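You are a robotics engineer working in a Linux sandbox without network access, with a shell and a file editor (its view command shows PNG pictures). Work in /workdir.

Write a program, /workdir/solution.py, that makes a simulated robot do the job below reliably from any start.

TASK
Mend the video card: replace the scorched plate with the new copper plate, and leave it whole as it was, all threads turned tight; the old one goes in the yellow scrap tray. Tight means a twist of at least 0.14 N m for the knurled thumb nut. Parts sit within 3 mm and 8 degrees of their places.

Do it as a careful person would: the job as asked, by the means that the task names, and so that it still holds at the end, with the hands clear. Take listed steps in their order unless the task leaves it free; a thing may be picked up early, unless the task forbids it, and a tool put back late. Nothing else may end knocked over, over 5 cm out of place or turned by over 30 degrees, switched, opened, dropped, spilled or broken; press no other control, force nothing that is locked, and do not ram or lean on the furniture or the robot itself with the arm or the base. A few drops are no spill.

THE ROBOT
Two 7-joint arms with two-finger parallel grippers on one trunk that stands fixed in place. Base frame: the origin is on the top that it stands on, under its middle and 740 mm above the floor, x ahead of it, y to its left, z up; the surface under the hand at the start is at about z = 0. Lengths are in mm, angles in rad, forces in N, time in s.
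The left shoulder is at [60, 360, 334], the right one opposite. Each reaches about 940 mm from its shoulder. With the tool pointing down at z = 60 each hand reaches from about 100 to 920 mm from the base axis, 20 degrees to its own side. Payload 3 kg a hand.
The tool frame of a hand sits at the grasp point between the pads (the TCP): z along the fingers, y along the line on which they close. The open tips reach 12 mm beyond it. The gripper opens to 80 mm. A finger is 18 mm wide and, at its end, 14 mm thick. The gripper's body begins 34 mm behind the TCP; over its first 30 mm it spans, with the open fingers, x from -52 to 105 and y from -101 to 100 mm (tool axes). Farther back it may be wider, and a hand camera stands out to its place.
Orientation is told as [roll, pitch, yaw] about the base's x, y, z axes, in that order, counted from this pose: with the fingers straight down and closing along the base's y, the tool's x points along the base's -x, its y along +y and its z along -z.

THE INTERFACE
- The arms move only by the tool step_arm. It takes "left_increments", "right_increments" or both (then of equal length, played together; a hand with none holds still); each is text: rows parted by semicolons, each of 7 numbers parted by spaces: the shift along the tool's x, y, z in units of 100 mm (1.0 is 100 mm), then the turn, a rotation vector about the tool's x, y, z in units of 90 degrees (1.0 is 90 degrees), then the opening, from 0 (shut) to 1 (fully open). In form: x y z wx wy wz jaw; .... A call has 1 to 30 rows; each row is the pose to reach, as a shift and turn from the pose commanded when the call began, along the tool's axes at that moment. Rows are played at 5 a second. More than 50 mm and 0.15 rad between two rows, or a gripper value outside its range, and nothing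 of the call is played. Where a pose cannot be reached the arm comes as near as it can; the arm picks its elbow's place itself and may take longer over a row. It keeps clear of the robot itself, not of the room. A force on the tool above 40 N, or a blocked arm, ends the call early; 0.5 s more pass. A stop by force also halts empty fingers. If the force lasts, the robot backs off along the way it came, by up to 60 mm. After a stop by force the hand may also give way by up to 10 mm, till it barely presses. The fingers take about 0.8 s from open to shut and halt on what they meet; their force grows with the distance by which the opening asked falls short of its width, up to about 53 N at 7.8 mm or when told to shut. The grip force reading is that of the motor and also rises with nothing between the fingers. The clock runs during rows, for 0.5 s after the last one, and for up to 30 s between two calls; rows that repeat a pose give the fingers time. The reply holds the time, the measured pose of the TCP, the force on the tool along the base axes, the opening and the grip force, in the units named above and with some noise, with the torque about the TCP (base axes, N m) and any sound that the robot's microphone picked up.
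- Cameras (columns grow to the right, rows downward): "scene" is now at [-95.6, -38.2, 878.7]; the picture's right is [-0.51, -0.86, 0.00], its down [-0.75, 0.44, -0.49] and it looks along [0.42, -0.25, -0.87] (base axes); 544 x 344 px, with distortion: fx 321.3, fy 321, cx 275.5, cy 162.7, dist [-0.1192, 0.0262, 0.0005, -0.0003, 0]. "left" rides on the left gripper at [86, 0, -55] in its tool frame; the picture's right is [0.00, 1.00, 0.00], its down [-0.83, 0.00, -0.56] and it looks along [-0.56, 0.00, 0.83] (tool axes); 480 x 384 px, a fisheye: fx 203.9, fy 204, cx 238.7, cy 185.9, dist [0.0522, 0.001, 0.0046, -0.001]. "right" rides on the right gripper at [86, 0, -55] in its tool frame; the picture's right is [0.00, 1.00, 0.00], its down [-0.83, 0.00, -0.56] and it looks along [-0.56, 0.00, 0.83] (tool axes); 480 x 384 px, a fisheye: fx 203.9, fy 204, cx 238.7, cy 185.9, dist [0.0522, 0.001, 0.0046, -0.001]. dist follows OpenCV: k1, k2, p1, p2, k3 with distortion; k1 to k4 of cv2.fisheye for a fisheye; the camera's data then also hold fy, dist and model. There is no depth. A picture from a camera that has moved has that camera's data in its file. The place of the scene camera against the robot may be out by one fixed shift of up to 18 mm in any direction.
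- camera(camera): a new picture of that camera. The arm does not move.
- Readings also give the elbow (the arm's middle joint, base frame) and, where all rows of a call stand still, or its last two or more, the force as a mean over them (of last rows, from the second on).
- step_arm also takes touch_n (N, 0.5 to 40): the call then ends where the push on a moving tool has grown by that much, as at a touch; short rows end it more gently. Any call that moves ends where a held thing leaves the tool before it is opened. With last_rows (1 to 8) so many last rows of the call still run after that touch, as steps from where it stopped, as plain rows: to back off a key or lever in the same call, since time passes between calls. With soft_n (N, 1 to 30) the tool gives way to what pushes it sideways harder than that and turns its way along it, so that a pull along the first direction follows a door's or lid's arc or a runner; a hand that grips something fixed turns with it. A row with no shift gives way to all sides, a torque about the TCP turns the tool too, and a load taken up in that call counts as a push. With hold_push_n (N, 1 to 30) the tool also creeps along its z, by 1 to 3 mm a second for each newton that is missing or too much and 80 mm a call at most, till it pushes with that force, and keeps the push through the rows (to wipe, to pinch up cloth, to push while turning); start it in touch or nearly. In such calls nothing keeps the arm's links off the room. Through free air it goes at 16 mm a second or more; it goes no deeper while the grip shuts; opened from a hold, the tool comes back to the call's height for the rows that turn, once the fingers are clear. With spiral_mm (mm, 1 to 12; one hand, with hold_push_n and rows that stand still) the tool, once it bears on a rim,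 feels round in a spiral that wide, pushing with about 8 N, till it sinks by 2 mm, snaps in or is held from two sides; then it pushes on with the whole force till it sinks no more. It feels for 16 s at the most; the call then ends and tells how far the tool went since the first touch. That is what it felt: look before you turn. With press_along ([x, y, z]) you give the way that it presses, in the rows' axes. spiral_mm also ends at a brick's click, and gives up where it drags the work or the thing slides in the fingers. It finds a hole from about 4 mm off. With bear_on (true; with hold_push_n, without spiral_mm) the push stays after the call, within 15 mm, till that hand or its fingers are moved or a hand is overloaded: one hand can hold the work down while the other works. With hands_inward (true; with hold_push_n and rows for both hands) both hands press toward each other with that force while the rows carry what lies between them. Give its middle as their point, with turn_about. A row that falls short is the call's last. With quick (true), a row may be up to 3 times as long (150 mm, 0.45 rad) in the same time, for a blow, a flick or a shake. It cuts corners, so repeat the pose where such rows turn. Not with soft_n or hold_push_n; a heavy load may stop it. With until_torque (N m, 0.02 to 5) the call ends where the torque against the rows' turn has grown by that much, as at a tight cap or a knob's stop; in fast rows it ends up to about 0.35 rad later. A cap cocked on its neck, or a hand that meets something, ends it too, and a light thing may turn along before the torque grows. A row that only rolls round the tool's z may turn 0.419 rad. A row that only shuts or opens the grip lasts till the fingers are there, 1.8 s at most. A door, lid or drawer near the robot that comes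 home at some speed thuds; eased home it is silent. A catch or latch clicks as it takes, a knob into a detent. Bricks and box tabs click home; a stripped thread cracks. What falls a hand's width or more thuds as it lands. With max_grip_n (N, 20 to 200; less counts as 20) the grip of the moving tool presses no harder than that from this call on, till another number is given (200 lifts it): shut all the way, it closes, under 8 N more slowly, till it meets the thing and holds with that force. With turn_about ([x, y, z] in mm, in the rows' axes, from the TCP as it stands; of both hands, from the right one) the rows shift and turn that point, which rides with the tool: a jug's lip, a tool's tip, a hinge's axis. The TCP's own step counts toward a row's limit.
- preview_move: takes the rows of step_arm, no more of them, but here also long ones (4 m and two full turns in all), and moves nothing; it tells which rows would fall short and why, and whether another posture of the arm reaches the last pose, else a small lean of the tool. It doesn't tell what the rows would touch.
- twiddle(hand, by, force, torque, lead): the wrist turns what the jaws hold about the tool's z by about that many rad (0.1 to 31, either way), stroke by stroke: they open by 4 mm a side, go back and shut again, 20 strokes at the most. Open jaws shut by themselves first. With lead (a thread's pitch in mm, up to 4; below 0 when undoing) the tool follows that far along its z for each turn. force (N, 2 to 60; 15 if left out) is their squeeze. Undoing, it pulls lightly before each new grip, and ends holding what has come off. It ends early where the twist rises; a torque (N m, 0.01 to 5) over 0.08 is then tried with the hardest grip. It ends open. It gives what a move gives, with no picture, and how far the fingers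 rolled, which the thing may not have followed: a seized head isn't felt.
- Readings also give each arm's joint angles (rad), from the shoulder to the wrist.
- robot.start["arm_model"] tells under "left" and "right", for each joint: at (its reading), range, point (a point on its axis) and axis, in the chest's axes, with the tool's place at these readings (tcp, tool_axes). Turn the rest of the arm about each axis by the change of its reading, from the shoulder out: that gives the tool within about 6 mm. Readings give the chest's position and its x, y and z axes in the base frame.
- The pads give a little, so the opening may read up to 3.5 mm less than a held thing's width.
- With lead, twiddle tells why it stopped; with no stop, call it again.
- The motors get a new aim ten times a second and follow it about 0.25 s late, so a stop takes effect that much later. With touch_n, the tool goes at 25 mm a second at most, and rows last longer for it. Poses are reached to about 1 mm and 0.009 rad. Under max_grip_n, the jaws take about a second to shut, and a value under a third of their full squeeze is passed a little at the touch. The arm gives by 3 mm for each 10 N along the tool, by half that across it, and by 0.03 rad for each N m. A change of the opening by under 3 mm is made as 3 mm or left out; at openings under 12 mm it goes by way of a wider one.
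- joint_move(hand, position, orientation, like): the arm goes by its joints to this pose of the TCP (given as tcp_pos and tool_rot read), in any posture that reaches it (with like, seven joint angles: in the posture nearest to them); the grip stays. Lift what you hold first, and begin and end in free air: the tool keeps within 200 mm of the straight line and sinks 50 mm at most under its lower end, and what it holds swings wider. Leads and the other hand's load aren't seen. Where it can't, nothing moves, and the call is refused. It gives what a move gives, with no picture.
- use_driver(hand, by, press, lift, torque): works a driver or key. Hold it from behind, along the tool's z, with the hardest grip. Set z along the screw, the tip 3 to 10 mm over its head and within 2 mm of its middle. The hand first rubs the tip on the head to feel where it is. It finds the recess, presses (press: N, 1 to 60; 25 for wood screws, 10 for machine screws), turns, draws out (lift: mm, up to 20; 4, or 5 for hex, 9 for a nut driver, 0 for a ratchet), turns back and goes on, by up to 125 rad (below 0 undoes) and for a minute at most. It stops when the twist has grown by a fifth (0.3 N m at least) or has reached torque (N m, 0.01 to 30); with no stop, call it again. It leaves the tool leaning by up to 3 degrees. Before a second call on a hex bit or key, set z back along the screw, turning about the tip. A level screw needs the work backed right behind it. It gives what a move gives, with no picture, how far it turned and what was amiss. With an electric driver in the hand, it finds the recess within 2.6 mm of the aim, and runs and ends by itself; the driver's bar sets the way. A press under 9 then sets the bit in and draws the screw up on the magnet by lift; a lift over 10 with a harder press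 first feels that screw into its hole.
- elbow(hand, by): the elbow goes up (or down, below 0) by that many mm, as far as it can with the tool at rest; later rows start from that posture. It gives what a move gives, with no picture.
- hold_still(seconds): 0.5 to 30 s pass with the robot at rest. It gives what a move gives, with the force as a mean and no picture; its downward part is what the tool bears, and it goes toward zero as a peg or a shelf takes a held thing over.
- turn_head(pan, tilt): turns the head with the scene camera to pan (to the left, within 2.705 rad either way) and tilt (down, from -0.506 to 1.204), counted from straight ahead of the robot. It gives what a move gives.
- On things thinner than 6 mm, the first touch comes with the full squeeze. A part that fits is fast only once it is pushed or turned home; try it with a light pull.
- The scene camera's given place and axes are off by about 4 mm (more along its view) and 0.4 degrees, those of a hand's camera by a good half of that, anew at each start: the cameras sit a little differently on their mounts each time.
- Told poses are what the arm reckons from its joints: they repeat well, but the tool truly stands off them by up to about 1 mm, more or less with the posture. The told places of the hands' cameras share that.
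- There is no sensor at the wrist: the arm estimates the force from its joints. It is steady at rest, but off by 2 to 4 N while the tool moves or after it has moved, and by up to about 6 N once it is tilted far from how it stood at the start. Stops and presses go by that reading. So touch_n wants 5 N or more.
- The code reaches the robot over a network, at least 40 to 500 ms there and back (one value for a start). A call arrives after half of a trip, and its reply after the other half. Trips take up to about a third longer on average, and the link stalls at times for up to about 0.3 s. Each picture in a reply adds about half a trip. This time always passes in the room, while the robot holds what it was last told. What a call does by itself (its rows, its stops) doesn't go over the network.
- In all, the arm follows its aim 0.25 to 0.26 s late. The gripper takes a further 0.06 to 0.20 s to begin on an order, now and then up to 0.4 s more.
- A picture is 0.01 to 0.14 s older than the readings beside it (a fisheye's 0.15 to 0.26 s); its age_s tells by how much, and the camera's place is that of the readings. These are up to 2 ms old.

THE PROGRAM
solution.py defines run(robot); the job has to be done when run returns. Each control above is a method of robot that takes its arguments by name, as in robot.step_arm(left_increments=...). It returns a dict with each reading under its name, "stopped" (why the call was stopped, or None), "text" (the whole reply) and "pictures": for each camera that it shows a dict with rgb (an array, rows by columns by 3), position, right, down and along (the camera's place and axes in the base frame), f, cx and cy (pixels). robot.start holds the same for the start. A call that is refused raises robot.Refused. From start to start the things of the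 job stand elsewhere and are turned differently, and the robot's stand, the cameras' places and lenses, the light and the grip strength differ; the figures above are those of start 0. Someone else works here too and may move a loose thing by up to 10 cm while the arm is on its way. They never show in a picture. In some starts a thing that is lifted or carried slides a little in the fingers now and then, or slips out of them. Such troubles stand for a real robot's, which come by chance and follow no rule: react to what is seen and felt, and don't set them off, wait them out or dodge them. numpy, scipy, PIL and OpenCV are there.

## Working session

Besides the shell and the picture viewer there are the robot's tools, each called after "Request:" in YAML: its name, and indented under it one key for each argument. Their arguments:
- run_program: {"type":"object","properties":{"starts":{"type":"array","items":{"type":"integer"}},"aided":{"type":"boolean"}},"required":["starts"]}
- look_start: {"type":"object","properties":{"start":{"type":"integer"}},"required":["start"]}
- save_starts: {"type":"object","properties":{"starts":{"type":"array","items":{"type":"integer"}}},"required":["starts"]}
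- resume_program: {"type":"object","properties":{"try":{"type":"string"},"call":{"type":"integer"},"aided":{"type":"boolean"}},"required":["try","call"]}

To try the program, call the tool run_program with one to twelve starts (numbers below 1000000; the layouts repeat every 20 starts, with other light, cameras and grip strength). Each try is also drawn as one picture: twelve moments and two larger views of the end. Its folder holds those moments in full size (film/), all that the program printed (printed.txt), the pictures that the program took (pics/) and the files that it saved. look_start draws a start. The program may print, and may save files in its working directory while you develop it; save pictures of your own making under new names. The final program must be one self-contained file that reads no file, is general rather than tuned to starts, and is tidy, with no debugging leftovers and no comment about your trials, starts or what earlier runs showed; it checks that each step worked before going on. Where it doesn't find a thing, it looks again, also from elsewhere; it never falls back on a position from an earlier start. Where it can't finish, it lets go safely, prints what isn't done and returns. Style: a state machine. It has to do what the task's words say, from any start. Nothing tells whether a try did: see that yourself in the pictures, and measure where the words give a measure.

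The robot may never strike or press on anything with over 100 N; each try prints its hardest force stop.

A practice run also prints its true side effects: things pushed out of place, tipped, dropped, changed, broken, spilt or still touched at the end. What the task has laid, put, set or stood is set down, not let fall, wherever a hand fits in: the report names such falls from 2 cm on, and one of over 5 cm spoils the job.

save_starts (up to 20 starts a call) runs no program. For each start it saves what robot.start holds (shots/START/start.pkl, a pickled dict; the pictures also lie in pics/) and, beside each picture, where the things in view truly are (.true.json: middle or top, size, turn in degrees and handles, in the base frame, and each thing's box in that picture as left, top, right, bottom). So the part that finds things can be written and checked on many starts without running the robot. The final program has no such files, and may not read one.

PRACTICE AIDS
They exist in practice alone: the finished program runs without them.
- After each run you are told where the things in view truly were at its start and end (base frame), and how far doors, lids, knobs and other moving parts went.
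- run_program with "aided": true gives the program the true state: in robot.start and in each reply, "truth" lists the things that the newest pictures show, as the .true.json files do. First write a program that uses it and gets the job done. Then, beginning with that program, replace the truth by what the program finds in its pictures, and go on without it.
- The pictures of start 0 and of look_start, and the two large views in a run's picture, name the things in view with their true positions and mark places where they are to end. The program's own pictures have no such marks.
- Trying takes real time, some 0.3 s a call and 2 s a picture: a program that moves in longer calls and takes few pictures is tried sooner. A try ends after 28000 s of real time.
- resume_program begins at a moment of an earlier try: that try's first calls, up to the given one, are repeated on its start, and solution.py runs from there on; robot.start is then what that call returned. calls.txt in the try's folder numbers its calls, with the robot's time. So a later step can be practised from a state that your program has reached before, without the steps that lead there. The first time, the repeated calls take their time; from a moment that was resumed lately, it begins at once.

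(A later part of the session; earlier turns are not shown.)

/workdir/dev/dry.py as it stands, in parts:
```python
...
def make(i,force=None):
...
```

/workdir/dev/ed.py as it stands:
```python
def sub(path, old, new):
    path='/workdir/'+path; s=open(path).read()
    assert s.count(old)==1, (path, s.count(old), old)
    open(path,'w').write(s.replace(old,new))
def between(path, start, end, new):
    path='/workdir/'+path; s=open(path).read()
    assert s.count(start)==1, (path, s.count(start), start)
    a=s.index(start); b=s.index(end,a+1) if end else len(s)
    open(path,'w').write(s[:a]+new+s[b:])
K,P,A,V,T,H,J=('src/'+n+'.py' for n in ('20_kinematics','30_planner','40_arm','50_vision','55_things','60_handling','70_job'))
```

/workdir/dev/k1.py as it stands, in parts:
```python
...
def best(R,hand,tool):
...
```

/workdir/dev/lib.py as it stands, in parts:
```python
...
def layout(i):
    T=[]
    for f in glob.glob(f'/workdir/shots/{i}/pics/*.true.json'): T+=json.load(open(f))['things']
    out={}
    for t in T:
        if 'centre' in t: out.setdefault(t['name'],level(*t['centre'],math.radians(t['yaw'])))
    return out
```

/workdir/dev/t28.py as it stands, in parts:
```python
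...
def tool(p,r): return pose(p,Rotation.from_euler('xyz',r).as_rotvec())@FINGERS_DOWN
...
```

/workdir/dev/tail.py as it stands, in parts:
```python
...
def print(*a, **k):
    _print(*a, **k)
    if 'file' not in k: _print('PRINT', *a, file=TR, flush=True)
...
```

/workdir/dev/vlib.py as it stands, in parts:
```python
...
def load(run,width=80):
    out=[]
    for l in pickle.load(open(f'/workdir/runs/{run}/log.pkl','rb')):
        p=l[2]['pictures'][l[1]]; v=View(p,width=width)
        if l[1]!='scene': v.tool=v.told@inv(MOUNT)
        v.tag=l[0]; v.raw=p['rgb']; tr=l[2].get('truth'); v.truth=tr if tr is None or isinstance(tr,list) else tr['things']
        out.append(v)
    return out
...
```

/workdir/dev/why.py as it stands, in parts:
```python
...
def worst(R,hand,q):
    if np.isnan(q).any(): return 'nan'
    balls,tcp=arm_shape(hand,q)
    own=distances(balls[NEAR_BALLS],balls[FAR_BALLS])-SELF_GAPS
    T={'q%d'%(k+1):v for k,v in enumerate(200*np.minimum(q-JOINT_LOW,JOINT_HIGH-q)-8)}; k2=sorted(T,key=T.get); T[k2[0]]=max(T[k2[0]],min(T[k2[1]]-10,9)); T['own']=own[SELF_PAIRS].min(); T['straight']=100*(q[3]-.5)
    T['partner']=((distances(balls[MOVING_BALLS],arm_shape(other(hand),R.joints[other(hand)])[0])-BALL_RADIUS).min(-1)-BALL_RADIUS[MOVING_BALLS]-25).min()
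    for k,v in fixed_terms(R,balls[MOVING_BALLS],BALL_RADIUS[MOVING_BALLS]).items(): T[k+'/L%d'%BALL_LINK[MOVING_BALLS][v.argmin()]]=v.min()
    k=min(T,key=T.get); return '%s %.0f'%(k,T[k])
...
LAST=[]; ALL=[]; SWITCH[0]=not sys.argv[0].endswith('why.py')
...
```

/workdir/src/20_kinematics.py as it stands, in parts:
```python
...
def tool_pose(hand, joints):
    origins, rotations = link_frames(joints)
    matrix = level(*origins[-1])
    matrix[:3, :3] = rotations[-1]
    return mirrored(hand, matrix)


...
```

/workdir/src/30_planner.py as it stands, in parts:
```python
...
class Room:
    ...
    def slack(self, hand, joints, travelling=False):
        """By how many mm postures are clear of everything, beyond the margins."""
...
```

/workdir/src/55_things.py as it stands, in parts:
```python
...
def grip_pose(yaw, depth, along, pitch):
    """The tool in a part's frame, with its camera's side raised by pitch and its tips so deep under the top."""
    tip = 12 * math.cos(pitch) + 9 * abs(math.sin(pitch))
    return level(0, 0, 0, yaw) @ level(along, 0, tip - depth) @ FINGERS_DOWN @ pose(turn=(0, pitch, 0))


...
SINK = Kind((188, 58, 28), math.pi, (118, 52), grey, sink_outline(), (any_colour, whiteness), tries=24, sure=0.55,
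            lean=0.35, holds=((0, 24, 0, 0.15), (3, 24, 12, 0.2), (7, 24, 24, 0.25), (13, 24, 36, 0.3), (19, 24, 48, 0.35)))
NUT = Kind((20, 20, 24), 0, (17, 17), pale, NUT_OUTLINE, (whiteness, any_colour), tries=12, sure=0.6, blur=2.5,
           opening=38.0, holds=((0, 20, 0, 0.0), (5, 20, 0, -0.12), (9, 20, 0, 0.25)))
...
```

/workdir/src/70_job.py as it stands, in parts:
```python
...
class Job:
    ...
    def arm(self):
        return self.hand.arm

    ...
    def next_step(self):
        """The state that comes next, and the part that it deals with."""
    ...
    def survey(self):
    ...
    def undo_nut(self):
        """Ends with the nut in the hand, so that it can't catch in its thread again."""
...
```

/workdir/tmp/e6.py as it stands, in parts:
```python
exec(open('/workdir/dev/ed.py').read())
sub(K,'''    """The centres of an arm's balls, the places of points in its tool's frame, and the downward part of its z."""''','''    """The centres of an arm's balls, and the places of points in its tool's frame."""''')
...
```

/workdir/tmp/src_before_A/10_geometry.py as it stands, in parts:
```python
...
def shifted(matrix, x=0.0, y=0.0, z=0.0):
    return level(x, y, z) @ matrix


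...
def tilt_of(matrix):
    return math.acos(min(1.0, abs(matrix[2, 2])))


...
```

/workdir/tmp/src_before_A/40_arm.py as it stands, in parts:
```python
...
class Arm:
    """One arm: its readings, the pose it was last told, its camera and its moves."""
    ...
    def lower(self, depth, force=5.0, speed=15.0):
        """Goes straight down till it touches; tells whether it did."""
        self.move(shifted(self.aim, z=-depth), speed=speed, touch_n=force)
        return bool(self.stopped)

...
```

View /workdir/runs/029_start58/film.png

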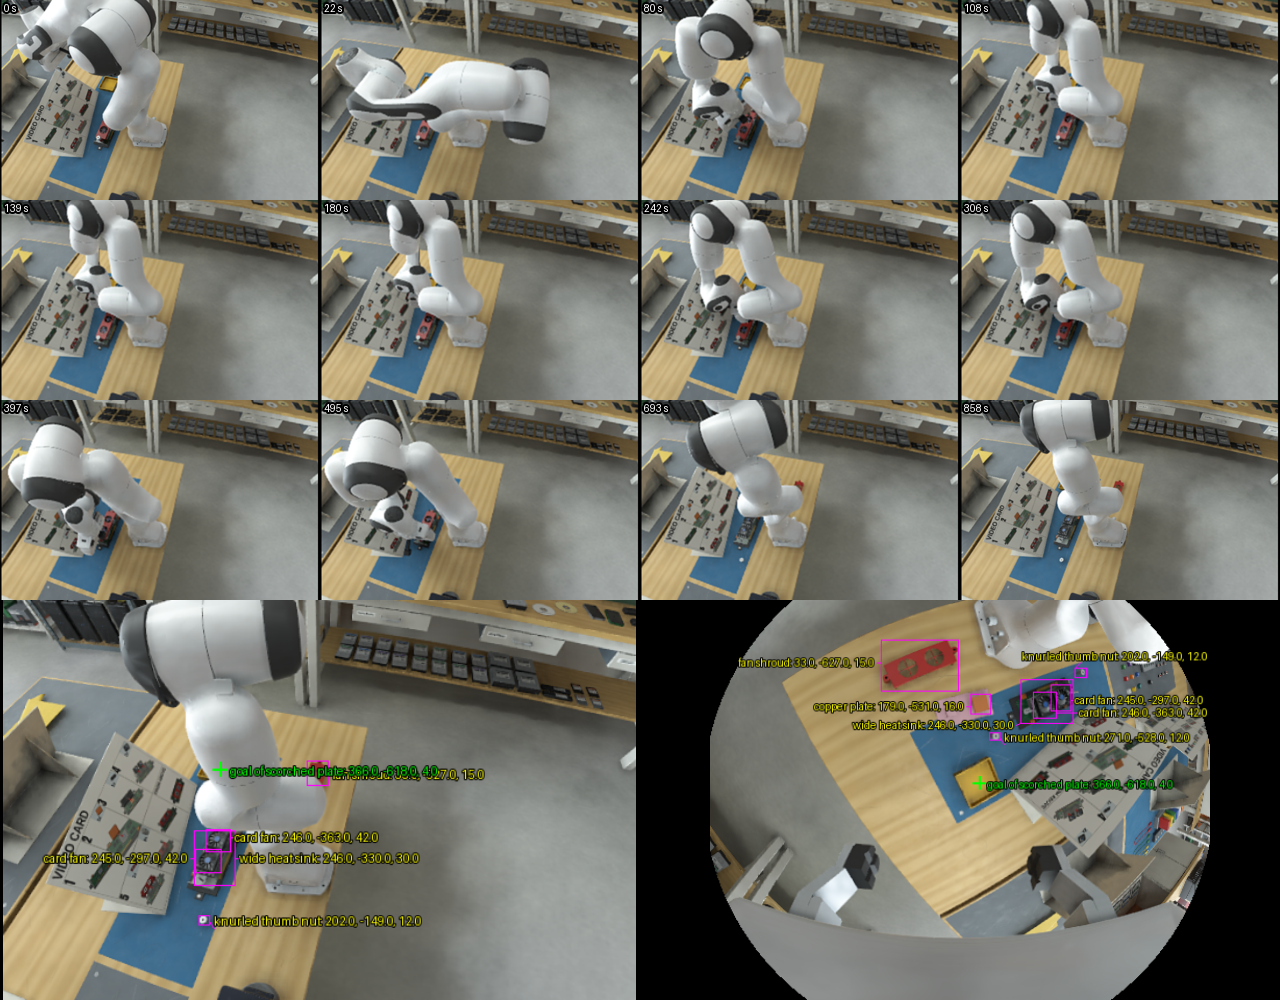

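```bash
cd /workdir; export OMP_NUM_THREADS=1; cat > dev/k2.py <<'EOF'
"""Which of many sink holds can stand."""
exec(open("/workdir/dev/k1.py").read().split("for a in sys.argv[1]")[0])
for a in sys.argv[1].split(','):
    i=int(a.rstrip('lr')); job,card=make(i,{'l':'left','r':'right'}.get(a[-1])); job.survey(); R=job.room; hand=job.arm.hand
    part=job.sink
    for n in ['first nut','second nut','shroud',part.name]: R.low.pop(n,None)
    print(i,hand)
    for depth in (24,20):
      for along in (30,36,42,48,54):
        for pitch in (0.0,0.1,0.2,0.3,0.4):
          for sg in (1,-1):
            for yaw in (0,math.pi):
                t=shifted(part.place,x=-0.8)@grip_pose(yaw,depth,along*sg,pitch*sg)
                b=best(R,hand,t)
                if b.startswith('stand ') and depth==24: print('  ',depth,along*sg,pitch*sg,round(yaw),b)
EOF
timeout 500 python3 dev/k2.py 18r,11r 2>&1 | cut -c1-150
```

```text
18 right
   24 30 0.4 3 stand 2 path q1 -8 at 2/5 [ 256. -296.   86.] [ 2.86
   24 -30 -0.4 0 stand 3 start q4 9 (-0)
   24 36 0.3 3 stand 3 start q6 -0 (-0)
   24 -36 -0.3 0 stand 3 start q6 -0 (-0)
   24 -36 -0.4 0 stand 7 path q1 -8 at 2/5 [ 256. -290.   86.] [ 2.86
   24 42 0.2 3 stand 3 OK col0/L7 3 at 3/5 [ 244. -288.   61.] [ 0.
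   24 -42 -0.2 0 stand 3 OK col0/L7 3 at 4/5 [ 244. -288.   38.] [ 0.
   24 42 0.3 3 stand 7 start q6 -2 (-2)
   24 -42 -0.3 0 stand 7 start q5 -1 (-1)
   24 -42 -0.4 0 stand 11 path q1 -8 at 2/5 [ 256. -283.   86.] [ 2.86
   24 48 0.1 3 stand 3 OK col0/L7 3 at 4/5 [ 244. -282.   37.] [ 1.
   24 -48 -0.1 0 stand 3 OK col0/L7 3 at 4/5 [ 244. -282.   37.] [-2.
   24 48 0.2 3 stand 6 OK col0/L7 6 at 4/5 [ 244. -282.   38.] [-1.
   24 -48 -0.2 0 stand 6 OK col0/L7 6 at 4/5 [ 244. -282.   38.] [ 0.
   24 48 0.3 3 stand 6 start q6 -3 (-3)
   24 -48 -0.3 0 stand 10 start q6 -2 (-2)
   24 -48 -0.4 0 stand 15 OK q4 9 at 0/5 [ 276. -268.  115.] [-0.4  -1
   24 54 0.0 3 stand 2 OK col0/L7 2 at 4/5 [ 244. -276.   36.] [ 0.
   24 -54 -0.0 0 stand 2 OK col0/L7 2 at 3/5 [ 244. -276.   60.] [-0.
   24 54 0.1 3 stand 6 OK col0/L7 6 at 3/5 [ 244. -276.   60.] [ 0.
   24 -54 -0.1 0 stand 6 OK col0/L7 6 at 3/5 [ 244. -276.   60.] [ 0.
   24 54 0.2 3 stand 10 OK q6 9 at 0/5 [ 274. -262.  115.] [ 1.8   0
   24 -54 -0.2 0 stand 10 OK q6 9 at 0/5 [ 274. -262.  115.] [ 1.81  0
   24 54 0.3 3 stand 4 start q4 -0 (-3)
   24 -54 -0.3 0 stand 14 start q4 3 (-3)
   24 -54 -0.4 0 stand 11 OK q4 9 at 0/5 [ 274. -262.  115.] [-0.37 -1
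11 right
   24 30 0.3 0 stand 1 OK col0/L7 1 at 4/5 [ 244. -410.   38.] [-1.
   24 -30 -0.3 3 stand 1 OK col0/L7 1 at 3/5 [ 244. -410.   61.] [-1.
   24 30 0.4 0 stand 2 start q4 9 (-2)
   24 -30 -0.4 3 stand 4 start q4 9 (-3)
   24 36 0.2 0 stand 0 OK col0/L7 0 at 3/5 [ 244. -416.   61.] [ 1.
   24 -36 -0.2 3 stand 0 OK col0/L7 0 at 3/5 [ 244. -416.   61.] [ 1.
   24 36 0.3 0 stand 4 OK col0/L7 4 at 3/5 [ 244. -416.   61.] [-0.
   24 -36 -0.3 3 stand 4 OK q6 4 at 0/5 [ 284. -428.  115.] [-1.72  0
   24 -36 -0.4 3 stand 8 path nan at 2/5 [ 256. -420.   86.] [nan nan
   24 42 0.1 0 stand 0 OK col0/L7 0 at 3/5 [ 244. -422.   60.] [-1.
   24 -42 -0.1 3 stand 0 OK col0/L7 0 at 3/5 [ 244. -422.   60.] [-0.
   24 42 0.2 0 stand 4 OK col0/L7 4 at 3/5 [ 244. -422.   61.] [-1.
   24 -42 -0.2 3 stand 4 OK col0/L7 4 at 4/5 [ 244. -422.   38.] [-0.
   24 42 0.3 0 stand 8 OK q6 1 at 0/5 [ 283. -435.  115.] [-1.71  0
   24 -42 -0.3 3 stand 8 OK q6 1 at 0/5 [ 283. -435.  115.] [-1.03  0
   24 -42 -0.4 3 stand 12 path nan at 2/5 [ 256. -426.   86.] [nan nan
   24 48 0.1 0 stand 4 OK col0/L7 4 at 4/5 [ 244. -428.   37.] [-0.
   24 -48 -0.1 3 stand 4 OK col0/L7 4 at 3/5 [ 244. -428.   60.] [-0.
   24 48 0.2 0 stand 8 OK col0/L7 8 at 4/5 [ 244. -428.   38.] [-0.
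   24 -48 -0.2 3 stand 8 OK col0/L7 8 at 4/5 [ 244. -428.   38.] [-0.
   24 48 0.3 0 stand 6 start q6 -1 (-1)
   24 -48 -0.3 3 stand 12 start q6 -1 (-1)
   24 -48 -0.4 3 stand 16 path nan at 2/5 [ 256. -432.   86.] [nan nan
   24 54 0.0 0 stand 3 OK col0/L7 3 at 3/5 [ 244. -434.   60.] [-0.
   24 -54 -0.0 3 stand 3 OK col0/L7 3 at 4/5 [ 244. -434.   36.] [-0.
   24 54 0.1 0 stand 7 OK col0/L7 7 at 3/5 [ 244. -434.   60.] [-0.
   24 -54 -0.1 3 stand 7 OK col0/L7 7 at 4/5 [ 244. -434.   37.] [-0.
   24 54 0.2 0 stand 12 OK q6 9 at 0/5 [ 278. -448.  115.] [ 0.05  0
   24 -54 -0.2 3 stand 12 OK q6 9 at 0/5 [ 278. -448.  115.] [ 0.01  0
   24 54 0.3 0 stand 4 start q6 -2 (-2)
   24 -54 -0.3 3 stand 16 start q6 -2 (-2)
   24 -54 -0.4 3 stand 11 path nan at 3/5 [ 244. -434.   61.] [nan nan
```

```bash
cd /workdir; for s in 51 53 54 57; do echo "--- $s"; awk '/^== (PARK_COOLER|SEAT_COOLER)/{p=1} /^== (SCRAP|SET_NUT)/{p=0} p' runs/029_start$s/trace.txt | grep "^==\|slide\|PRINT\|insert\|plans" | cut -c1-150; done
```

```text
--- 51
== PARK_COOLER shroud right t566
  plans 16 7.5s [-1.79  0.41  1.34  2.68  2.79 -0.51 -1.69] slack 6.0
  slide 1.13 [ 49.96   0.    15.65   0.   165.68   0.  ]
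  plans 3 0.9s [-1.9   0.45  1.46  2.77  2.66 -0.48 -1.55] slack 9.0
== PARK_COOLER heat sink right t604
  plans 6 1.6s [-1.71  0.47  1.3   2.64  2.78 -0.52 -1.65] slack 2.2
  slide 1.37 [ 37.47   0.     0.98   0.   162.87   0.  ]
  plans 5 0.4s [-1.78  0.5   1.37  2.77  2.62 -0.45 -1.49] slack 4.8
== SEAT_COOLER heat sink right t716
  plans 0 0.6s
  plans 1 0.3s [-1.58 -1.27  1.52  2.86  1.52  1.58  0.27] slack 17.0
  slide 0.81 [ 36.97   0.     1.49   0.   162.98   0.  ]
  plans 0 0.1s
  plans 1 0.1s [-1.94  0.53  1.54  2.79  2.61 -0.51 -1.45] slack 3.4
  slide 1.02 [ 36.97   0.     1.49   0.   162.98   0.  ]
  insert True over 0.26 [ 0.47 -0.08  0.26 -0.16 -0.23 -0.08]
== SEAT_COOLER shroud right t784
  plans 3 0.8s [-0.41  0.5   1.37  2.6   2.54 -0.53 -1.13] slack 0.2
  slide 1.15 [ 36.67   0.    10.05   0.   168.6    0.  ]
  plans 1 0.1s [-0.18  0.54  1.14  2.61  2.38 -0.42 -0.98] slack 0.2
  slide 2.15 [ 36.67   0.    10.05   0.   168.6    0.  ]
  insert True over -0.19 [ 2.16  0.21 -0.19  0.11  0.17 -0.21]
--- 53
== PARK_COOLER shroud right t442
  plans 3 3.8s [ 1.35 -0.41 -1.81  2.67  2.77 -0.51 -1.69] slack 4.8
  slide 0.91 [ 49.3    0.    15.74   0.   165.62   0.  ]
  plans 2 0.9s [ 1.25 -0.47 -1.68  2.76  2.63 -0.49 -1.52] slack 8.6
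== PARK_COOLER heat sink right t481
  plans 4 1.7s [ 1.44 -0.46 -1.86  2.63  2.8  -0.53 -1.69] slack 1.9
  slide 0.86 [ 37.19   0.     1.63   0.   162.7    0.  ]
  plans 2 1.1s [ 1.35 -0.51 -1.77  2.77  2.61 -0.45 -1.5 ] slack 7.0
== SEAT_COOLER heat sink right t620
  plans 2 0.6s [ 0.95 -0.55 -2.04  2.3   2.38 -0.43 -0.01] slack 6.1
  slide 0.42 [ 37.29   0.     0.57   0.   163.1    0.  ]
  plans 2 0.1s [ 1.16 -0.59 -2.25  2.33  2.15 -0.31  0.24] slack 5.8
  slide 9.32 [ 35.46   0.     2.72   0.   159.3    0.  ]
  plans 5 0.1s [ 1.28 -0.64 -1.66  2.82  2.34 -0.51 -1.18] slack 4.5
  slide 0.26 [ 35.46   0.     2.72   0.   159.3    0.  ]
  insert True over 0.80 [ 0.13 -0.21  0.8  -0.16 -0.3  -0.  ]
== SEAT_COOLER shroud right t681
  plans 3 1.2s [-0.05 -0.31 -1.8   2.61  2.76 -0.31 -0.49] slack 8.1
  slide 0.22 [ 49.43   0.    15.67   0.   165.39   0.  ]
  plans 2 0.1s [ 0.31 -0.34 -2.13  2.64  2.52 -0.17 -0.21] slack 8.1
  slide 1.38 [ 49.43   0.    15.67   0.   165.39   0.  ]
  insert True over 0.05 [-0.37 -0.39  0.05 -0.11  0.06  0.25]
--- 54
== PARK_COOLER shroud right t556
  plans 9 3.6s [-1.81  0.41  1.35  2.68  2.77 -0.51 -1.69] slack 5.4
  slide 1.45 [ 49.57   0.    15.65   0.   165.68   0.  ]
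  plans 4 1.0s [-1.9   0.44  1.45  2.77  2.67 -0.48 -1.58] slack 9.0
== PARK_COOLER heat sink right t589
  plans 10 0.9s [-1.72  0.48  1.31  2.64  2.77 -0.53 -1.65] slack 1.3
  slide 1.25 [ 37.64   0.     1.36   0.   162.7    0.  ]
  plans 5 0.2s [-1.81  0.5   1.38  2.78  2.61 -0.45 -1.5 ] slack 3.9
== SEAT_COOLER heat sink right t701
  plans 0 0.6s
  plans 1 0.4s [-1.54 -0.92  1.45  2.88  1.38  1.26  0.31] slack 22.6
  slide 0.83 [ 36.98   0.     0.82   0.   163.04   0.  ]
  plans 0 0.1s
  plans 1 0.1s [-1.92  0.43  1.46  2.77  2.79 -0.48 -1.69] slack 2.7
  slide 1.29 [ 36.98   0.     0.82   0.   163.04   0.  ]
  insert True over 0.52 [-0.39  1.07  0.52  0.11 -0.29 -0.29]
== SEAT_COOLER shroud right t763
  plans 3 0.9s [-0.45  0.49  1.3   2.58  2.68 -0.52 -1.37] slack 5.6
  slide 0.98 [ 49.6    0.    16.13   0.   165.5    0.  ]
  plans 2 0.1s [-0.27  0.56  1.12  2.59  2.48 -0.43 -1.19] slack 8.9
  slide 1.73 [ 49.6    0.    16.13   0.   165.5    0.  ]
  insert True over 0.46 [-0.71  0.87  0.46  0.28  0.4  -0.05]
--- 57
== PARK_COOLER shroud right t429
  plans 5 6.5s [-1.75  0.35  1.4   2.71  2.79 -0.47 -1.61] slack 3.6
  slide 1.12 [ 36.5    0.     9.89   0.   168.48   0.  ]
  plans 5 1.2s [-1.87  0.39  1.54  2.8   2.64 -0.44 -1.44] slack 4.2
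== PARK_COOLER heat sink right t470
  plans 5 2.1s [-1.7   0.46  1.28  2.63  2.8  -0.53 -1.69] slack 2.1
  slide 0.81 [ 37.53   0.     1.08   0.   162.58   0.  ]
  plans 2 1.0s [-1.79  0.49  1.36  2.77  2.63 -0.45 -1.52] slack 3.4
== SEAT_COOLER heat sink right t573
  plans 1 0.3s [-0.46  0.55  1.36  2.61  2.64 -0.52 -1.29] slack 3.4
  slide 0.79 [ 37.2    0.     1.35   0.   162.81   0.  ]
  plans 1 0.1s [-0.21  0.61  1.11  2.62  2.41 -0.38 -1.08] slack 3.3
  slide 2.30 [ 37.2    0.     1.35   0.   162.81   0.  ]
  insert True over 0.10 [ 1.1  -1.39  0.1  -0.38  0.   -0.03]
== SEAT_COOLER shroud right t614
  plans 5 1.5s [-2.79  0.5   1.17  2.42  2.55 -0.5  -0.65] slack 3.6
  slide 0.37 [ 37.3    0.    10.05   0.   168.48   0.  ]
  plans 2 0.1s [-2.62  0.55  0.99  2.43  2.42 -0.4  -0.52] slack 4.0
  slide 1.24 [ 37.3    0.    10.05   0.   168.48   0.  ]
  insert False over 30.08 [ 1.71 -0.82 30.08 -0.1   3.09 -0.24]
PRINT Trouble at "put the heat sink and the shroud back": the shroud does not go into its place.
== RECOVER shroud right t650
  plans 8 2.2s [-1.79  0.61  1.46  2.85  2.25 -0.48 -1.05] slack 2.3
== SEAT_COOLER shroud right t665
  plans 2 0.7s [-0.46  0.48  1.32  2.6   2.68 -0.52 -1.37] slack 4.8
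  slide 1.17 [ 49.42   0.    16.02   0.   165.68   0.  ]
  plans 1 0.1s [-0.26  0.55  1.13  2.61  2.47 -0.42 -1.17] slack 9.0
  slide 2.50 [ 49.42   0.    16.02   0.   165.68   0.  ]
  insert True over -4.74 [ 2.48 -1.19 -4.74  0.09 -5.04 -0.46]
```

```bash
cd /workdir; export OMP_NUM_THREADS=1; python3 - <<'EOF'
exec(open('/workdir/dev/ed.py').read())
sub(T,"""            lean=0.35, holds=((0, 24, 0, 0.15), (3, 24, 12, 0.2), (7, 24, 24, 0.25), (13, 24, 36, 0.3), (19, 24, 48, 0.35)))""",
"""            lean=0.35, holds=((0, 24, 0, 0.15), (3, 24, 12, 0.2), (7, 24, 24, 0.25), (13, 24, 36, 0.3),
                              (16, 24, 42, 0.2), (19, 24, 48, 0.2), (24, 24, 53, 0.2)))""")
EOF
(timeout 560 python3 dev/dry.py 18 v > tmp/d18.txt 2>&1 &) ; timeout 560 python3 dev/dry.py 15 v > tmp/d15.txt 2>&1; sleep 5; cut -c1-250 tmp/d18.txt tmp/d15.txt
```

```text
18 right SURVEY F+ hops 20 slack 17 2s {'right': -3.3, 'left': -23.8} low views 4 
18 right UNDO_NUT0 F+ hops 4 slack 9 2s stroke -1.6 tilt 0.20 
18 right PARK_NUT0 F+ hops 0 slack 9 7s [195.  30. 120.]
18 right UNDO_NUT1 F+ hops 3 slack 3 10s stroke -2.4 tilt 0.00 
18 right PARK_NUT1 F+ hops 0 slack 5 6s [-270.  -90.  150.]
18 right PARK_COOLER n hops 13 slack 1 8s HIGH [ 285. -210.  180.]
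18 right PARK_COOLER F- hops 15 slack 3 6s [-195.  -60.   90.]
18 right SCRAP_OLD_PLATE n hops 9 slack 6 4s 
18 right FIT_NEW_PLATE n hops 3 slack 9 2s 
18 right SEAT_COOLER F- hops 10 slack 4 4s 
18 right SEAT_COOLER F- hops 17 slack 8 11s HIGH 
18 right SET_NUT1 F- hops 2 slack 9 8s 
18 right TIGHTEN_NUT1 F+ hops 12 slack 18 7s stroke 1.6 tilt 0.00 
18 right SET_NUT0 F+ hops 4 slack 8 7s 
18 right TIGHTEN_NUT0 F+ hops 1 slack 7 1s stroke 1.6 tilt 0.20 
18 right INSPECT F+ hops 8 slack 7 1s 
15 right SURVEY F- hops 24 slack 1 13s {'right': -3.9, 'left': -4.6} low views 3 
15 right UNDO_NUT0 F- hops 4 slack 9 2s stroke -0.8 tilt 0.25 
15 right PARK_NUT0 F- hops 0 slack 9 13s [  75. -105.   30.]
15 right UNDO_NUT1 second nut TROUBLE the arm found no way 128s
15 left UNDO_NUT1 second nut TROUBLE the arm found no way 102s
15 right UNDO_NUT1 second nut TROUBLE the arm found no way 130s
```

```bash
cd /workdir; cat dev/top.py | head -60; ls shots/15 shots/15/pics; python3 - <<'EOF'
import json,glob
for f in glob.glob('/workdir/shots/15/pics/*scene*.true.json'):
    d=json.load(open(f))
    for t in (d if isinstance(d,list) else d['things']): print({k:v for k,v in t.items() if k in('name','centre','top','size','yaw','turn')})
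EOF
```

```text
exec(open("/workdir/dev/dry.py").read())
def P(p): p=np.asarray(p); return np.stack([330-p[...,1]*0.4, 270-p[...,0]*0.4],-1).round().astype(np.int32)
def poly(im,m,l,w,col,fill=False):
    pts=P(carry(m,[(-l/2,-w/2,0),(l/2,-w/2,0),(l/2,w/2,0),(-l/2,w/2,0)]))
    cv2.fillPoly(im,[pts],col) if fill else cv2.polylines(im,[pts],True,col,1,cv2.LINE_AA)
def top(i):
    room,card,L=room_for(i); im=np.full((420,660,3),255,np.uint8)
    poly(im,card@level(25,60),670,270,(255,220,180),True)
    for y in (-360,360):
        poly(im,level(10,y),210,190,(90,90,90)); cv2.circle(im,tuple(P((60,y)).tolist()),int(94*.4),(0,0,0),1)
    cv2.circle(im,tuple(P((0,0)).tolist()),20,(0,0,0),-1); poly(im,level(-16,0),178,54,(0,0,0))
    poly(im,card,216,84,(0,120,0),True); poly(im,card,160,58,(0,0,220),True)
    poly(im,card@level(288,121),104,104,(0,200,230),True); poly(im,at_height(L['copper plate'],0),40,40,(0,100,200),True)
    poly(im,L['copper plate']@level(39,0),150,70,(200,100,255))
    f=inv(room.tall[0].to_box)
    for z in (-150,150): cv2.line(im,*[tuple(P(carry(f,(x,-10,z))).tolist()) for x in (-210,210)],(160,0,160),2 if z<0 else 1)
    cv2.putText(im,str(i),(10,25),0,0.8,(0,0,0),2); return im
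if __name__=='__main__' and sys.argv[0].endswith('top.py'):
    sheet([top(i) for i in eval(sys.argv[1])],3)
shots/15:
pics
start.pkl

shots/15/pics:
000_left.json
000_left.png
000_left.true.json
000_right.json
000_right.png
000_right.true.json
000_scene.json
000_scene.png
000_scene.true.json
{'name': 'copper plate', 'centre': [219.0, -79.0, 16.0], 'size': [40.0, 40.0, 6.0], 'yaw': 60.0}
{'name': 'wide heat sink', 'centre': [25.0, -124.0, 30.0], 'size': [188.0, 58.0, 20.0], 'yaw': 45.0}
{'name': 'card fan', 'centre': [1.0, -147.0, 42.0], 'size': [52.0, 52.0, 12.0], 'yaw': 45.0}
{'name': 'card fan', 'centre': [48.0, -100.0, 42.0], 'size': [52.0, 52.0, 12.0], 'yaw': 45.0}
{'name': 'fan shroud', 'centre': [25.0, -124.0, 37.0], 'size': [188.0, 58.0, 29.0], 'yaw': 45.0}
{'name': 'knurled thumb nut', 'centre': [-36.0, -185.0, 64.0], 'size': [20.0, 20.0, 24.0], 'yaw': 45.0}
{'name': 'knurled thumb nut', 'centre': [86.0, -63.0, 64.0], 'size': [20.0, 20.0, 24.0], 'yaw': 45.0}
{'name': 'yellow scrap tray', 'top': [143.0, 165.0, 4.0], 'size': [98.0, 98.0], 'yaw': -135.0}
```

Request:
look_start:
  start: 15

```text
clock: 0.0
left_tcp_pos: [523.4, -55.6, 357.0]
left_tool_rot: [0.0, 0.0, 0.0]
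left_force: [0.0, 0.0, 0.0]
left_moment: [0.0, 0.01, 0.0]
left_grip_width: 80.0
left_grip_force: 0.1
left_joint angles: [0.586, 0.213, 0.159, 1.731, -0.037, 1.201, 0.756]
left_elbow: [174.0, 267.9, 625.9]
right_tcp_pos: [331.2, -504.4, 366.2]
right_tool_rot: [0.0, 0.002, 0.002]
right_force: [0.0, 0.0, 0.0]
right_moment: [0.0, 0.0, -0.01]
right_grip_width: 80.0
right_grip_force: 0.0
right_joint angles: [-0.449, -0.808, -0.033, 2.69, -0.026, 1.262, -0.466]
right_elbow: [-96.1, -288.0, 612.0]
chest position: [0.0, 0.1, 334.1]
chest axes: [[1.0, 0.0002, 0.0], [-0.0002, 1.0, 0.0], [0.0, 0.0, 1.0]]
head pan, tilt: [0.129, 1.232]
pictures: runs/030_start15/pics/000_scene.png, runs/030_start15/pics/000_right.png, runs/030_start15/pics/000_left.png
```

View /workdir/runs/030_start15/pics/000_scene.png

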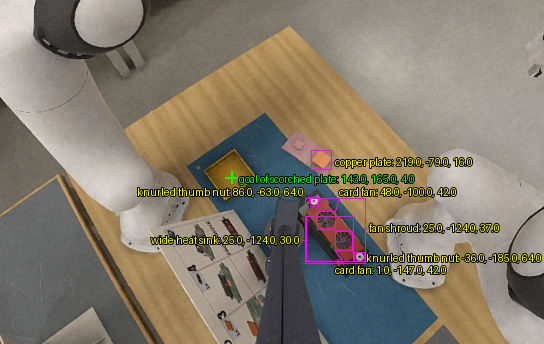

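```bash
cd /workdir; python3 dev/top.py "[15,16,18]"
```

```text
(no output)
```

View /workdir/tmp/m.png

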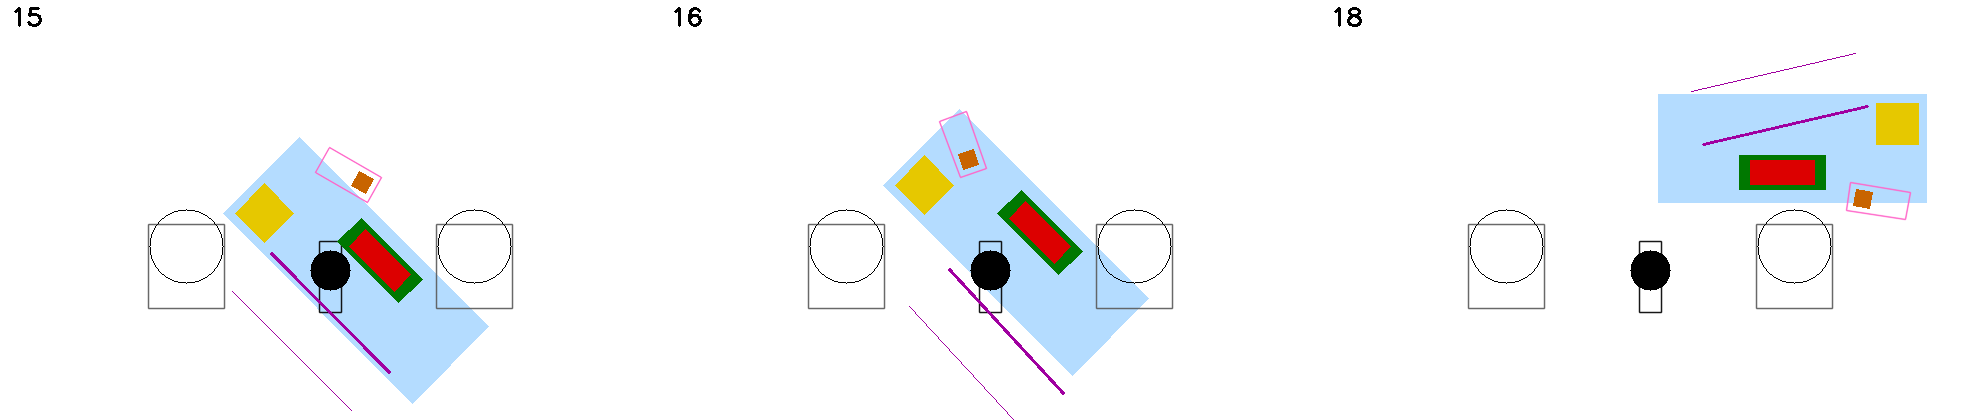

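```bash
cd /workdir; export OMP_NUM_THREADS=1; cat > dev/k3.py <<'EOF'
"""Which nut grips can stand in a layout."""
exec(open("/workdir/dev/k1.py").read().split("for a in sys.argv[1]")[0])
for a in sys.argv[1].split(','):
    i=int(a.rstrip('lr')); job,card=make(i,{'l':'left','r':'right'}.get(a[-1])); job.survey(); R=job.room; hand=job.arm.hand
    part=job.nuts[int(sys.argv[2])]
    for n in ['first nut','second nut']: R.low.pop(n,None)
    print(i,hand,part.place[:3,3].round())
    for pitch in (0,0.25,-0.25):
        for yaw in np.arange(0,360,15):
            t=part.place@grip_pose(np.radians(yaw),20,0,pitch)
            b=best(R,hand,t)
            if not re.match(r'hand:\S+ -[1-9][0-9]',b): print('  ',pitch,yaw,b)
EOF
timeout 500 python3 dev/k3.py 15r,15l 1 2>&1 | cut -c1-150
```

```text
15 right [ -36. -185.   76.]
   0 0 hand:col0 -1
   0 15 stand 9 OK col0/L7 9 at 3/4 [ -36. -185.   68.] [ 1.
   0 30 stand 11 OK foot0/L7 11 at 3/4 [ -36. -185.   68.] [ 
   0 45 stand 10 OK col0/L7 10 at 3/4 [ -36. -185.   68.] [ 1
   0 60 hand:col0 -4
   0 90 hand:col0 -6
   0 105 stand 8 OK col0/L7 8 at 3/4 [ -36. -185.   68.] [ 1.
   0 120 stand 5 OK foot0/L7 5 at 3/4 [ -36. -185.   68.] [-2
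   0 135 stand 4 OK foot0/L7 4 at 3/4 [ -36. -185.   68.] [-2
   0 150 stand 0 OK col0/L7 0 at 3/4 [ -36. -185.   68.] [-0.
   0 165 hand:col0 -4
   0 180 hand:col0 -1
   0 195 stand 9 OK q7 9 at 2/4 [ -36. -185.   82.] [ 0.97  0
   0 210 stand 24 OK mast/L4 8 at 0/4 [ -42. -174.  115.] [-2.
   0 225 stand 25 OK mast/L4 13 at 0/4 [ -42. -174.  115.] [-2
   0 240 stand 26 OK q6 13 at 0/4 [ -42. -174.  115.] [ 0.57  
   0 255 stand 25 OK q6 14 at 0/4 [ -42. -174.  115.] [-2.58 -
   0 270 stand 18 OK q6 12 at 0/4 [ -42. -174.  115.] [-2.57 -
   0 285 stand 9 OK foot0/L7 9 at 3/4 [ -36. -185.   68.] [ 1
   0 300 stand 5 OK foot0/L7 5 at 3/4 [ -36. -185.   68.] [ 1
   0 315 stand 4 OK foot0/L7 4 at 3/4 [ -36. -185.   68.] [-2
   0 330 stand 0 OK col0/L7 0 at 3/4 [ -36. -185.   68.] [-0.
   0 345 hand:col0 -4
   0.25 0 stand 6 OK col0/L7 6 at 3/4 [ -36. -185.   70.] [ 2.
   0.25 15 stand 17 start mast/L5 -5 (-7)
   0.25 30 stand 6 start mast/L5 -36 (-36)
   0.25 45 stand:mast/L5 -17
   0.25 60 stand:mast/L5 -33
   0.25 75 stand:unseen/L2 -8
   0.25 90 stand:mast/L4 -3
   0.25 105 stand 12 no posture
   0.25 120 stand 7 start q6 -4 (-4)
   0.25 135 stand 4 OK foot0/L7 4 at 3/4 [ -36. -185.   70.] [ 2
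   0.25 150 stand 4 OK foot0/L7 4 at 3/4 [ -36. -185.   70.] [-2
   0.25 165 hand:col0 -3
   0.25 180 hand:col0 -7
   0.25 195 hand:col0 -4
   0.25 210 stand:own -25
   0.25 225 stand 9 path own -37 at 3/4 [ -36. -185.   70.] [-2.
   0.25 240 stand 9 path own -25 at 3/4 [ -36. -185.   70.] [-1.
   0.25 255 stand:own -28
   0.25 270 stand 9 path own -23 at 3/4 [ -36. -185.   70.] [-0.
   0.25 285 stand:own -7
   0.25 300 stand:own -22
   0.25 315 hand:col0 -3
   0.25 330 hand:col0 -7
   0.25 345 hand:col0 -3
   -0.25 0 hand:col0 -7
   -0.25 105 hand:col0 -0
   -0.25 120 stand:own -23
   -0.25 135 hand:col0 -3
   -0.25 150 hand:col0 -7
   -0.25 165 hand:col0 -3
   -0.25 180 stand 6 OK col0/L7 6 at 3/4 [ -36. -185.   70.] [ 2.
   -0.25 195 stand 18 start mast/L5 -7 (-7)
   -0.25 210 stand 9 start mast/L5 -37 (-37)
   -0.25 225 stand:mast/L5 -5
   -0.25 240 stand:mast/L5 -21
   -0.25 255 stand:mast/L5 -23
   -0.25 270 stand:mast/L4 -3
   -0.25 285 stand 11 start own -87 (-87)
   -0.25 300 stand 7 start q6 -3 (-3)
   -0.25 315 stand 4 OK foot0/L7 4 at 3/4 [ -36. -185.   70.] [ 2
   -0.25 330 stand 4 OK foot0/L7 4 at 3/4 [ -36. -185.   70.] [-2
   -0.25 345 hand:col0 -3
15 left [ -36. -185.   76.]
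   0 0 hand:col0 -1
   0 15 stand 9 OK q7 9 at 0/4 [ -36. -185.  115.] [-0.15 -1
   0 30 stand:mast/L4 -11
   0 45 stand:mast/L4 -9
   0 60 hand:col0 -4
   0 90 hand:col0 -6
   0 105 stand 8 OK col0/L7 8 at 0/4 [ -36. -185.  115.] [-0.
   0 120 stand 5 OK foot0/L7 5 at 3/4 [ -36. -185.   68.] [-0
   0 135 stand 4 OK foot0/L7 4 at 3/4 [ -36. -185.   68.] [-0
   0 150 stand 0 OK col0/L7 0 at 0/4 [ -36. -185.  115.] [-0.
   0 165 hand:col0 -4
   0 180 hand:col0 -1
   0 195 stand 9 OK col0/L7 9 at 0/4 [ -36. -185.  115.] [-0.
   0 210 stand 24 OK col0/L7 24 at 0/4 [ -36. -185.  115.] [-0
   0 225 stand 35 OK mast/L5 31 at 0/4 [ -36. -185.  115.] [-0
   0 240 stand 36 OK mast/L4 29 at 0/4 [ -36. -185.  115.] [-0
   0 255 stand 31 OK mast/L5 31 at 0/4 [ -36. -185.  115.] [-0
   0 270 stand 18 OK foot0/L7 18 at 3/4 [ -36. -185.   68.] [-
   0 285 stand 9 OK foot0/L7 9 at 3/4 [ -36. -185.   68.] [-0
   0 300 stand 5 OK foot0/L7 5 at 3/4 [ -36. -185.   68.] [-0
   0 315 stand 4 OK foot0/L7 4 at 3/4 [ -36. -185.   68.] [-0
   0 330 stand 0 OK col0/L7 0 at 0/4 [ -36. -185.  115.] [-0.
   0 345 hand:col0 -4
   0.25 0 stand 0 OK mast/L5 1 at 0/4 [ -36. -185.  115.] [-0.
   0.25 15 stand 6 start mast/L5 -5 (-5)
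   0.25 30 stand 5 start partner -8 (-8)
   0.25 45 stand 1 start mast/L4 -26 (-26)
   0.25 60 stand 11 OK mast/L5 4 at 0/4 [ -36. -185.  115.] [-0.
   0.25 75 stand 8 OK col0/L7 8 at 0/4 [ -36. -185.  115.] [-0.
   0.25 90 stand 11 OK col0/L7 11 at 0/4 [ -36. -185.  115.] [-0
   0.25 105 stand 13 OK foot0/L7 13 at 3/4 [ -36. -185.   70.] [-
   0.25 120 stand 7 OK foot0/L7 7 at 3/4 [ -36. -185.   70.] [-0
   0.25 135 stand 4 OK foot0/L7 4 at 3/4 [ -36. -185.   70.] [-0
   0.25 150 stand 4 OK foot0/L7 4 at 3/4 [ -36. -185.   70.] [-0
   0.25 165 hand:col0 -3
   0.25 180 hand:col0 -7
   0.25 195 hand:col0 -4
   0.25 210 stand 7 OK col0/L7 7 at 0/4 [ -36. -185.  115.] [-2.
   0.25 225 stand 13 OK partner 11 at 1/4 [ -36. -185.   98.] [ 0
   0.25 240 stand 9 OK partner 6 at 1/4 [ -36. -185.   98.] [ 0.
   0.25 255 stand 10 OK partner 7 at 1/4 [ -36. -185.   98.] [-2.
   0.25 270 stand 13 OK partner 11 at 0/4 [ -36. -185.  115.] [ 0
   0.25 285 stand 7 OK foot0/L7 7 at 3/4 [ -36. -185.   70.] [ 0
   0.25 300 stand 4 OK foot0/L7 4 at 3/4 [ -36. -185.   70.] [ 0
   0.25 315 hand:col0 -3
   0.25 330 hand:col0 -7
   0.25 345 hand:col0 -3
   -0.25 0 hand:col0 -7
   -0.25 105 hand:col0 -0
   -0.25 120 stand 4 OK foot0/L7 4 at 3/4 [ -36. -185.   70.] [ 0
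   -0.25 135 hand:col0 -3
   -0.25 150 hand:col0 -7
   -0.25 165 hand:col0 -3
   -0.25 180 stand 6 OK mast/L5 2 at 0/4 [ -36. -185.  115.] [-0.
   -0.25 195 stand 3 start mast/L5 -3 (-3)
   -0.25 210 stand 6 start mast/L5 -4 (-4)
   -0.25 225 stand 7 start mast/L5 -2 (-2)
   -0.25 240 stand 13 OK mast/L5 3 at 0/4 [ -36. -185.  115.] [-0.
   -0.25 255 stand 20 OK mast/L5 10 at 0/4 [ -36. -185.  115.] [-0
   -0.25 270 stand 24 OK leaf1/L4 15 at 3/4 [ -36. -185.   70.] [-
   -0.25 285 stand 13 OK foot0/L7 13 at 3/4 [ -36. -185.   70.] [-
   -0.25 300 stand 7 OK foot0/L7 7 at 3/4 [ -36. -185.   70.] [-0
   -0.25 315 stand 4 OK foot0/L7 4 at 3/4 [ -36. -185.   70.] [-0
   -0.25 330 stand 4 OK foot0/L7 4 at 3/4 [ -36. -185.   70.] [-0
   -0.25 345 hand:col0 -3
```

```bash
cd /workdir; export OMP_NUM_THREADS=1; cat > dev/k4.py <<'EOF'
exec(open("/workdir/dev/k1.py").read().split("for a in sys.argv[1]")[0])
import pickle
job,card=make(15,'right'); job.survey(); 
for st in range(2):
    state,job.part=job.next_step(); getattr(job,state.name.lower())()
state,job.part=job.next_step()
R=job.room
print('at',job.arm.joints,job.arm.tool[:3,3])
got=[]
def travel(s,goal): got.append(goal); return False
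Arm.travel=travel
try: job.undo_nut()
except Trouble as e: print(e)
for q,path,d in LAST[-1]:
    print(q,tool_pose('right',q)[:3,3].round(),'stroke %.1f'%d[1],'tilt %.2f'%tilt_of(d[0]),R.slack('right',q,True).round(1),worst(R,'right',q))
pickle.dump((R.__dict__,job.arm.joints,[q for q,_,_ in LAST[-1]]),open('/workdir/tmp/r15.pkl','wb'))
t=time.time(); 
for _ in range(50): R.slack('right',np.tile(job.arm.joints,(20,1)),True)
print((time.time()-t)/50)
t=time.time(); 
for _ in range(10): R.slack('right',np.tile(job.arm.joints,(400,1)),True)
print((time.time()-t)/10)
EOF
timeout 500 python3 dev/k4.py 2>&1 | cut -c1-150
```

```text
at [ 0.03  0.1   0.74  2.75 -2.66 -0.39  0.97] [ 152.76 -144.08  115.  ]
the arm found no way
[ 0.46 -0.13  1.48  2.79 -2.78 -0.39  0.43] [ -42. -174.  115.] stroke -1.6 tilt 0.00 1.4 mast/L5 1
[ 0.46 -0.13  1.48  2.79 -2.78 -0.39  0.43] [ -42. -174.  115.] stroke -0.8 tilt 0.00 1.4 mast/L5 1
[ 0.46 -0.15  1.47  2.79 -2.74 -0.39  0.11] [ -42. -174.  115.] stroke -1.6 tilt 0.00 1.8 mast/L5 2
[ 0.46 -0.14  1.48  2.79 -2.78 -0.39  0.03] [ -42. -174.  115.] stroke -1.6 tilt 0.00 1.4 mast/L5 1
[ 0.46 -0.13  1.48  2.79 -2.79 -0.39 -0.09] [ -42. -174.  115.] stroke -1.6 tilt 0.00 1.4 mast/L5 1
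[ 0.46 -0.13  1.48  2.79 -2.79 -0.39 -0.09] [ -42. -174.  115.] stroke -0.8 tilt 0.00 1.4 mast/L5 1
[ 0.46 -0.14  1.47  2.79 -2.76 -0.39 -0.25] [ -42. -174.  115.] stroke -0.8 tilt 0.00 1.5 mast/L5 2
[ 0.46 -0.14  1.47  2.79 -2.76 -0.39 -0.25] [ -42. -174.  115.] stroke -1.6 tilt 0.00 1.5 mast/L5 2
[ 0.46 -0.14  1.47  2.79 -2.76 -0.39  0.27] [ -42. -174.  115.] stroke -0.8 tilt 0.00 1.5 mast/L5 2
[ 0.46 -0.14  1.47  2.79 -2.76 -0.39  0.27] [ -42. -174.  115.] stroke -1.6 tilt 0.00 1.5 mast/L5 2
0.002837367057800293
0.03696012496948242
```

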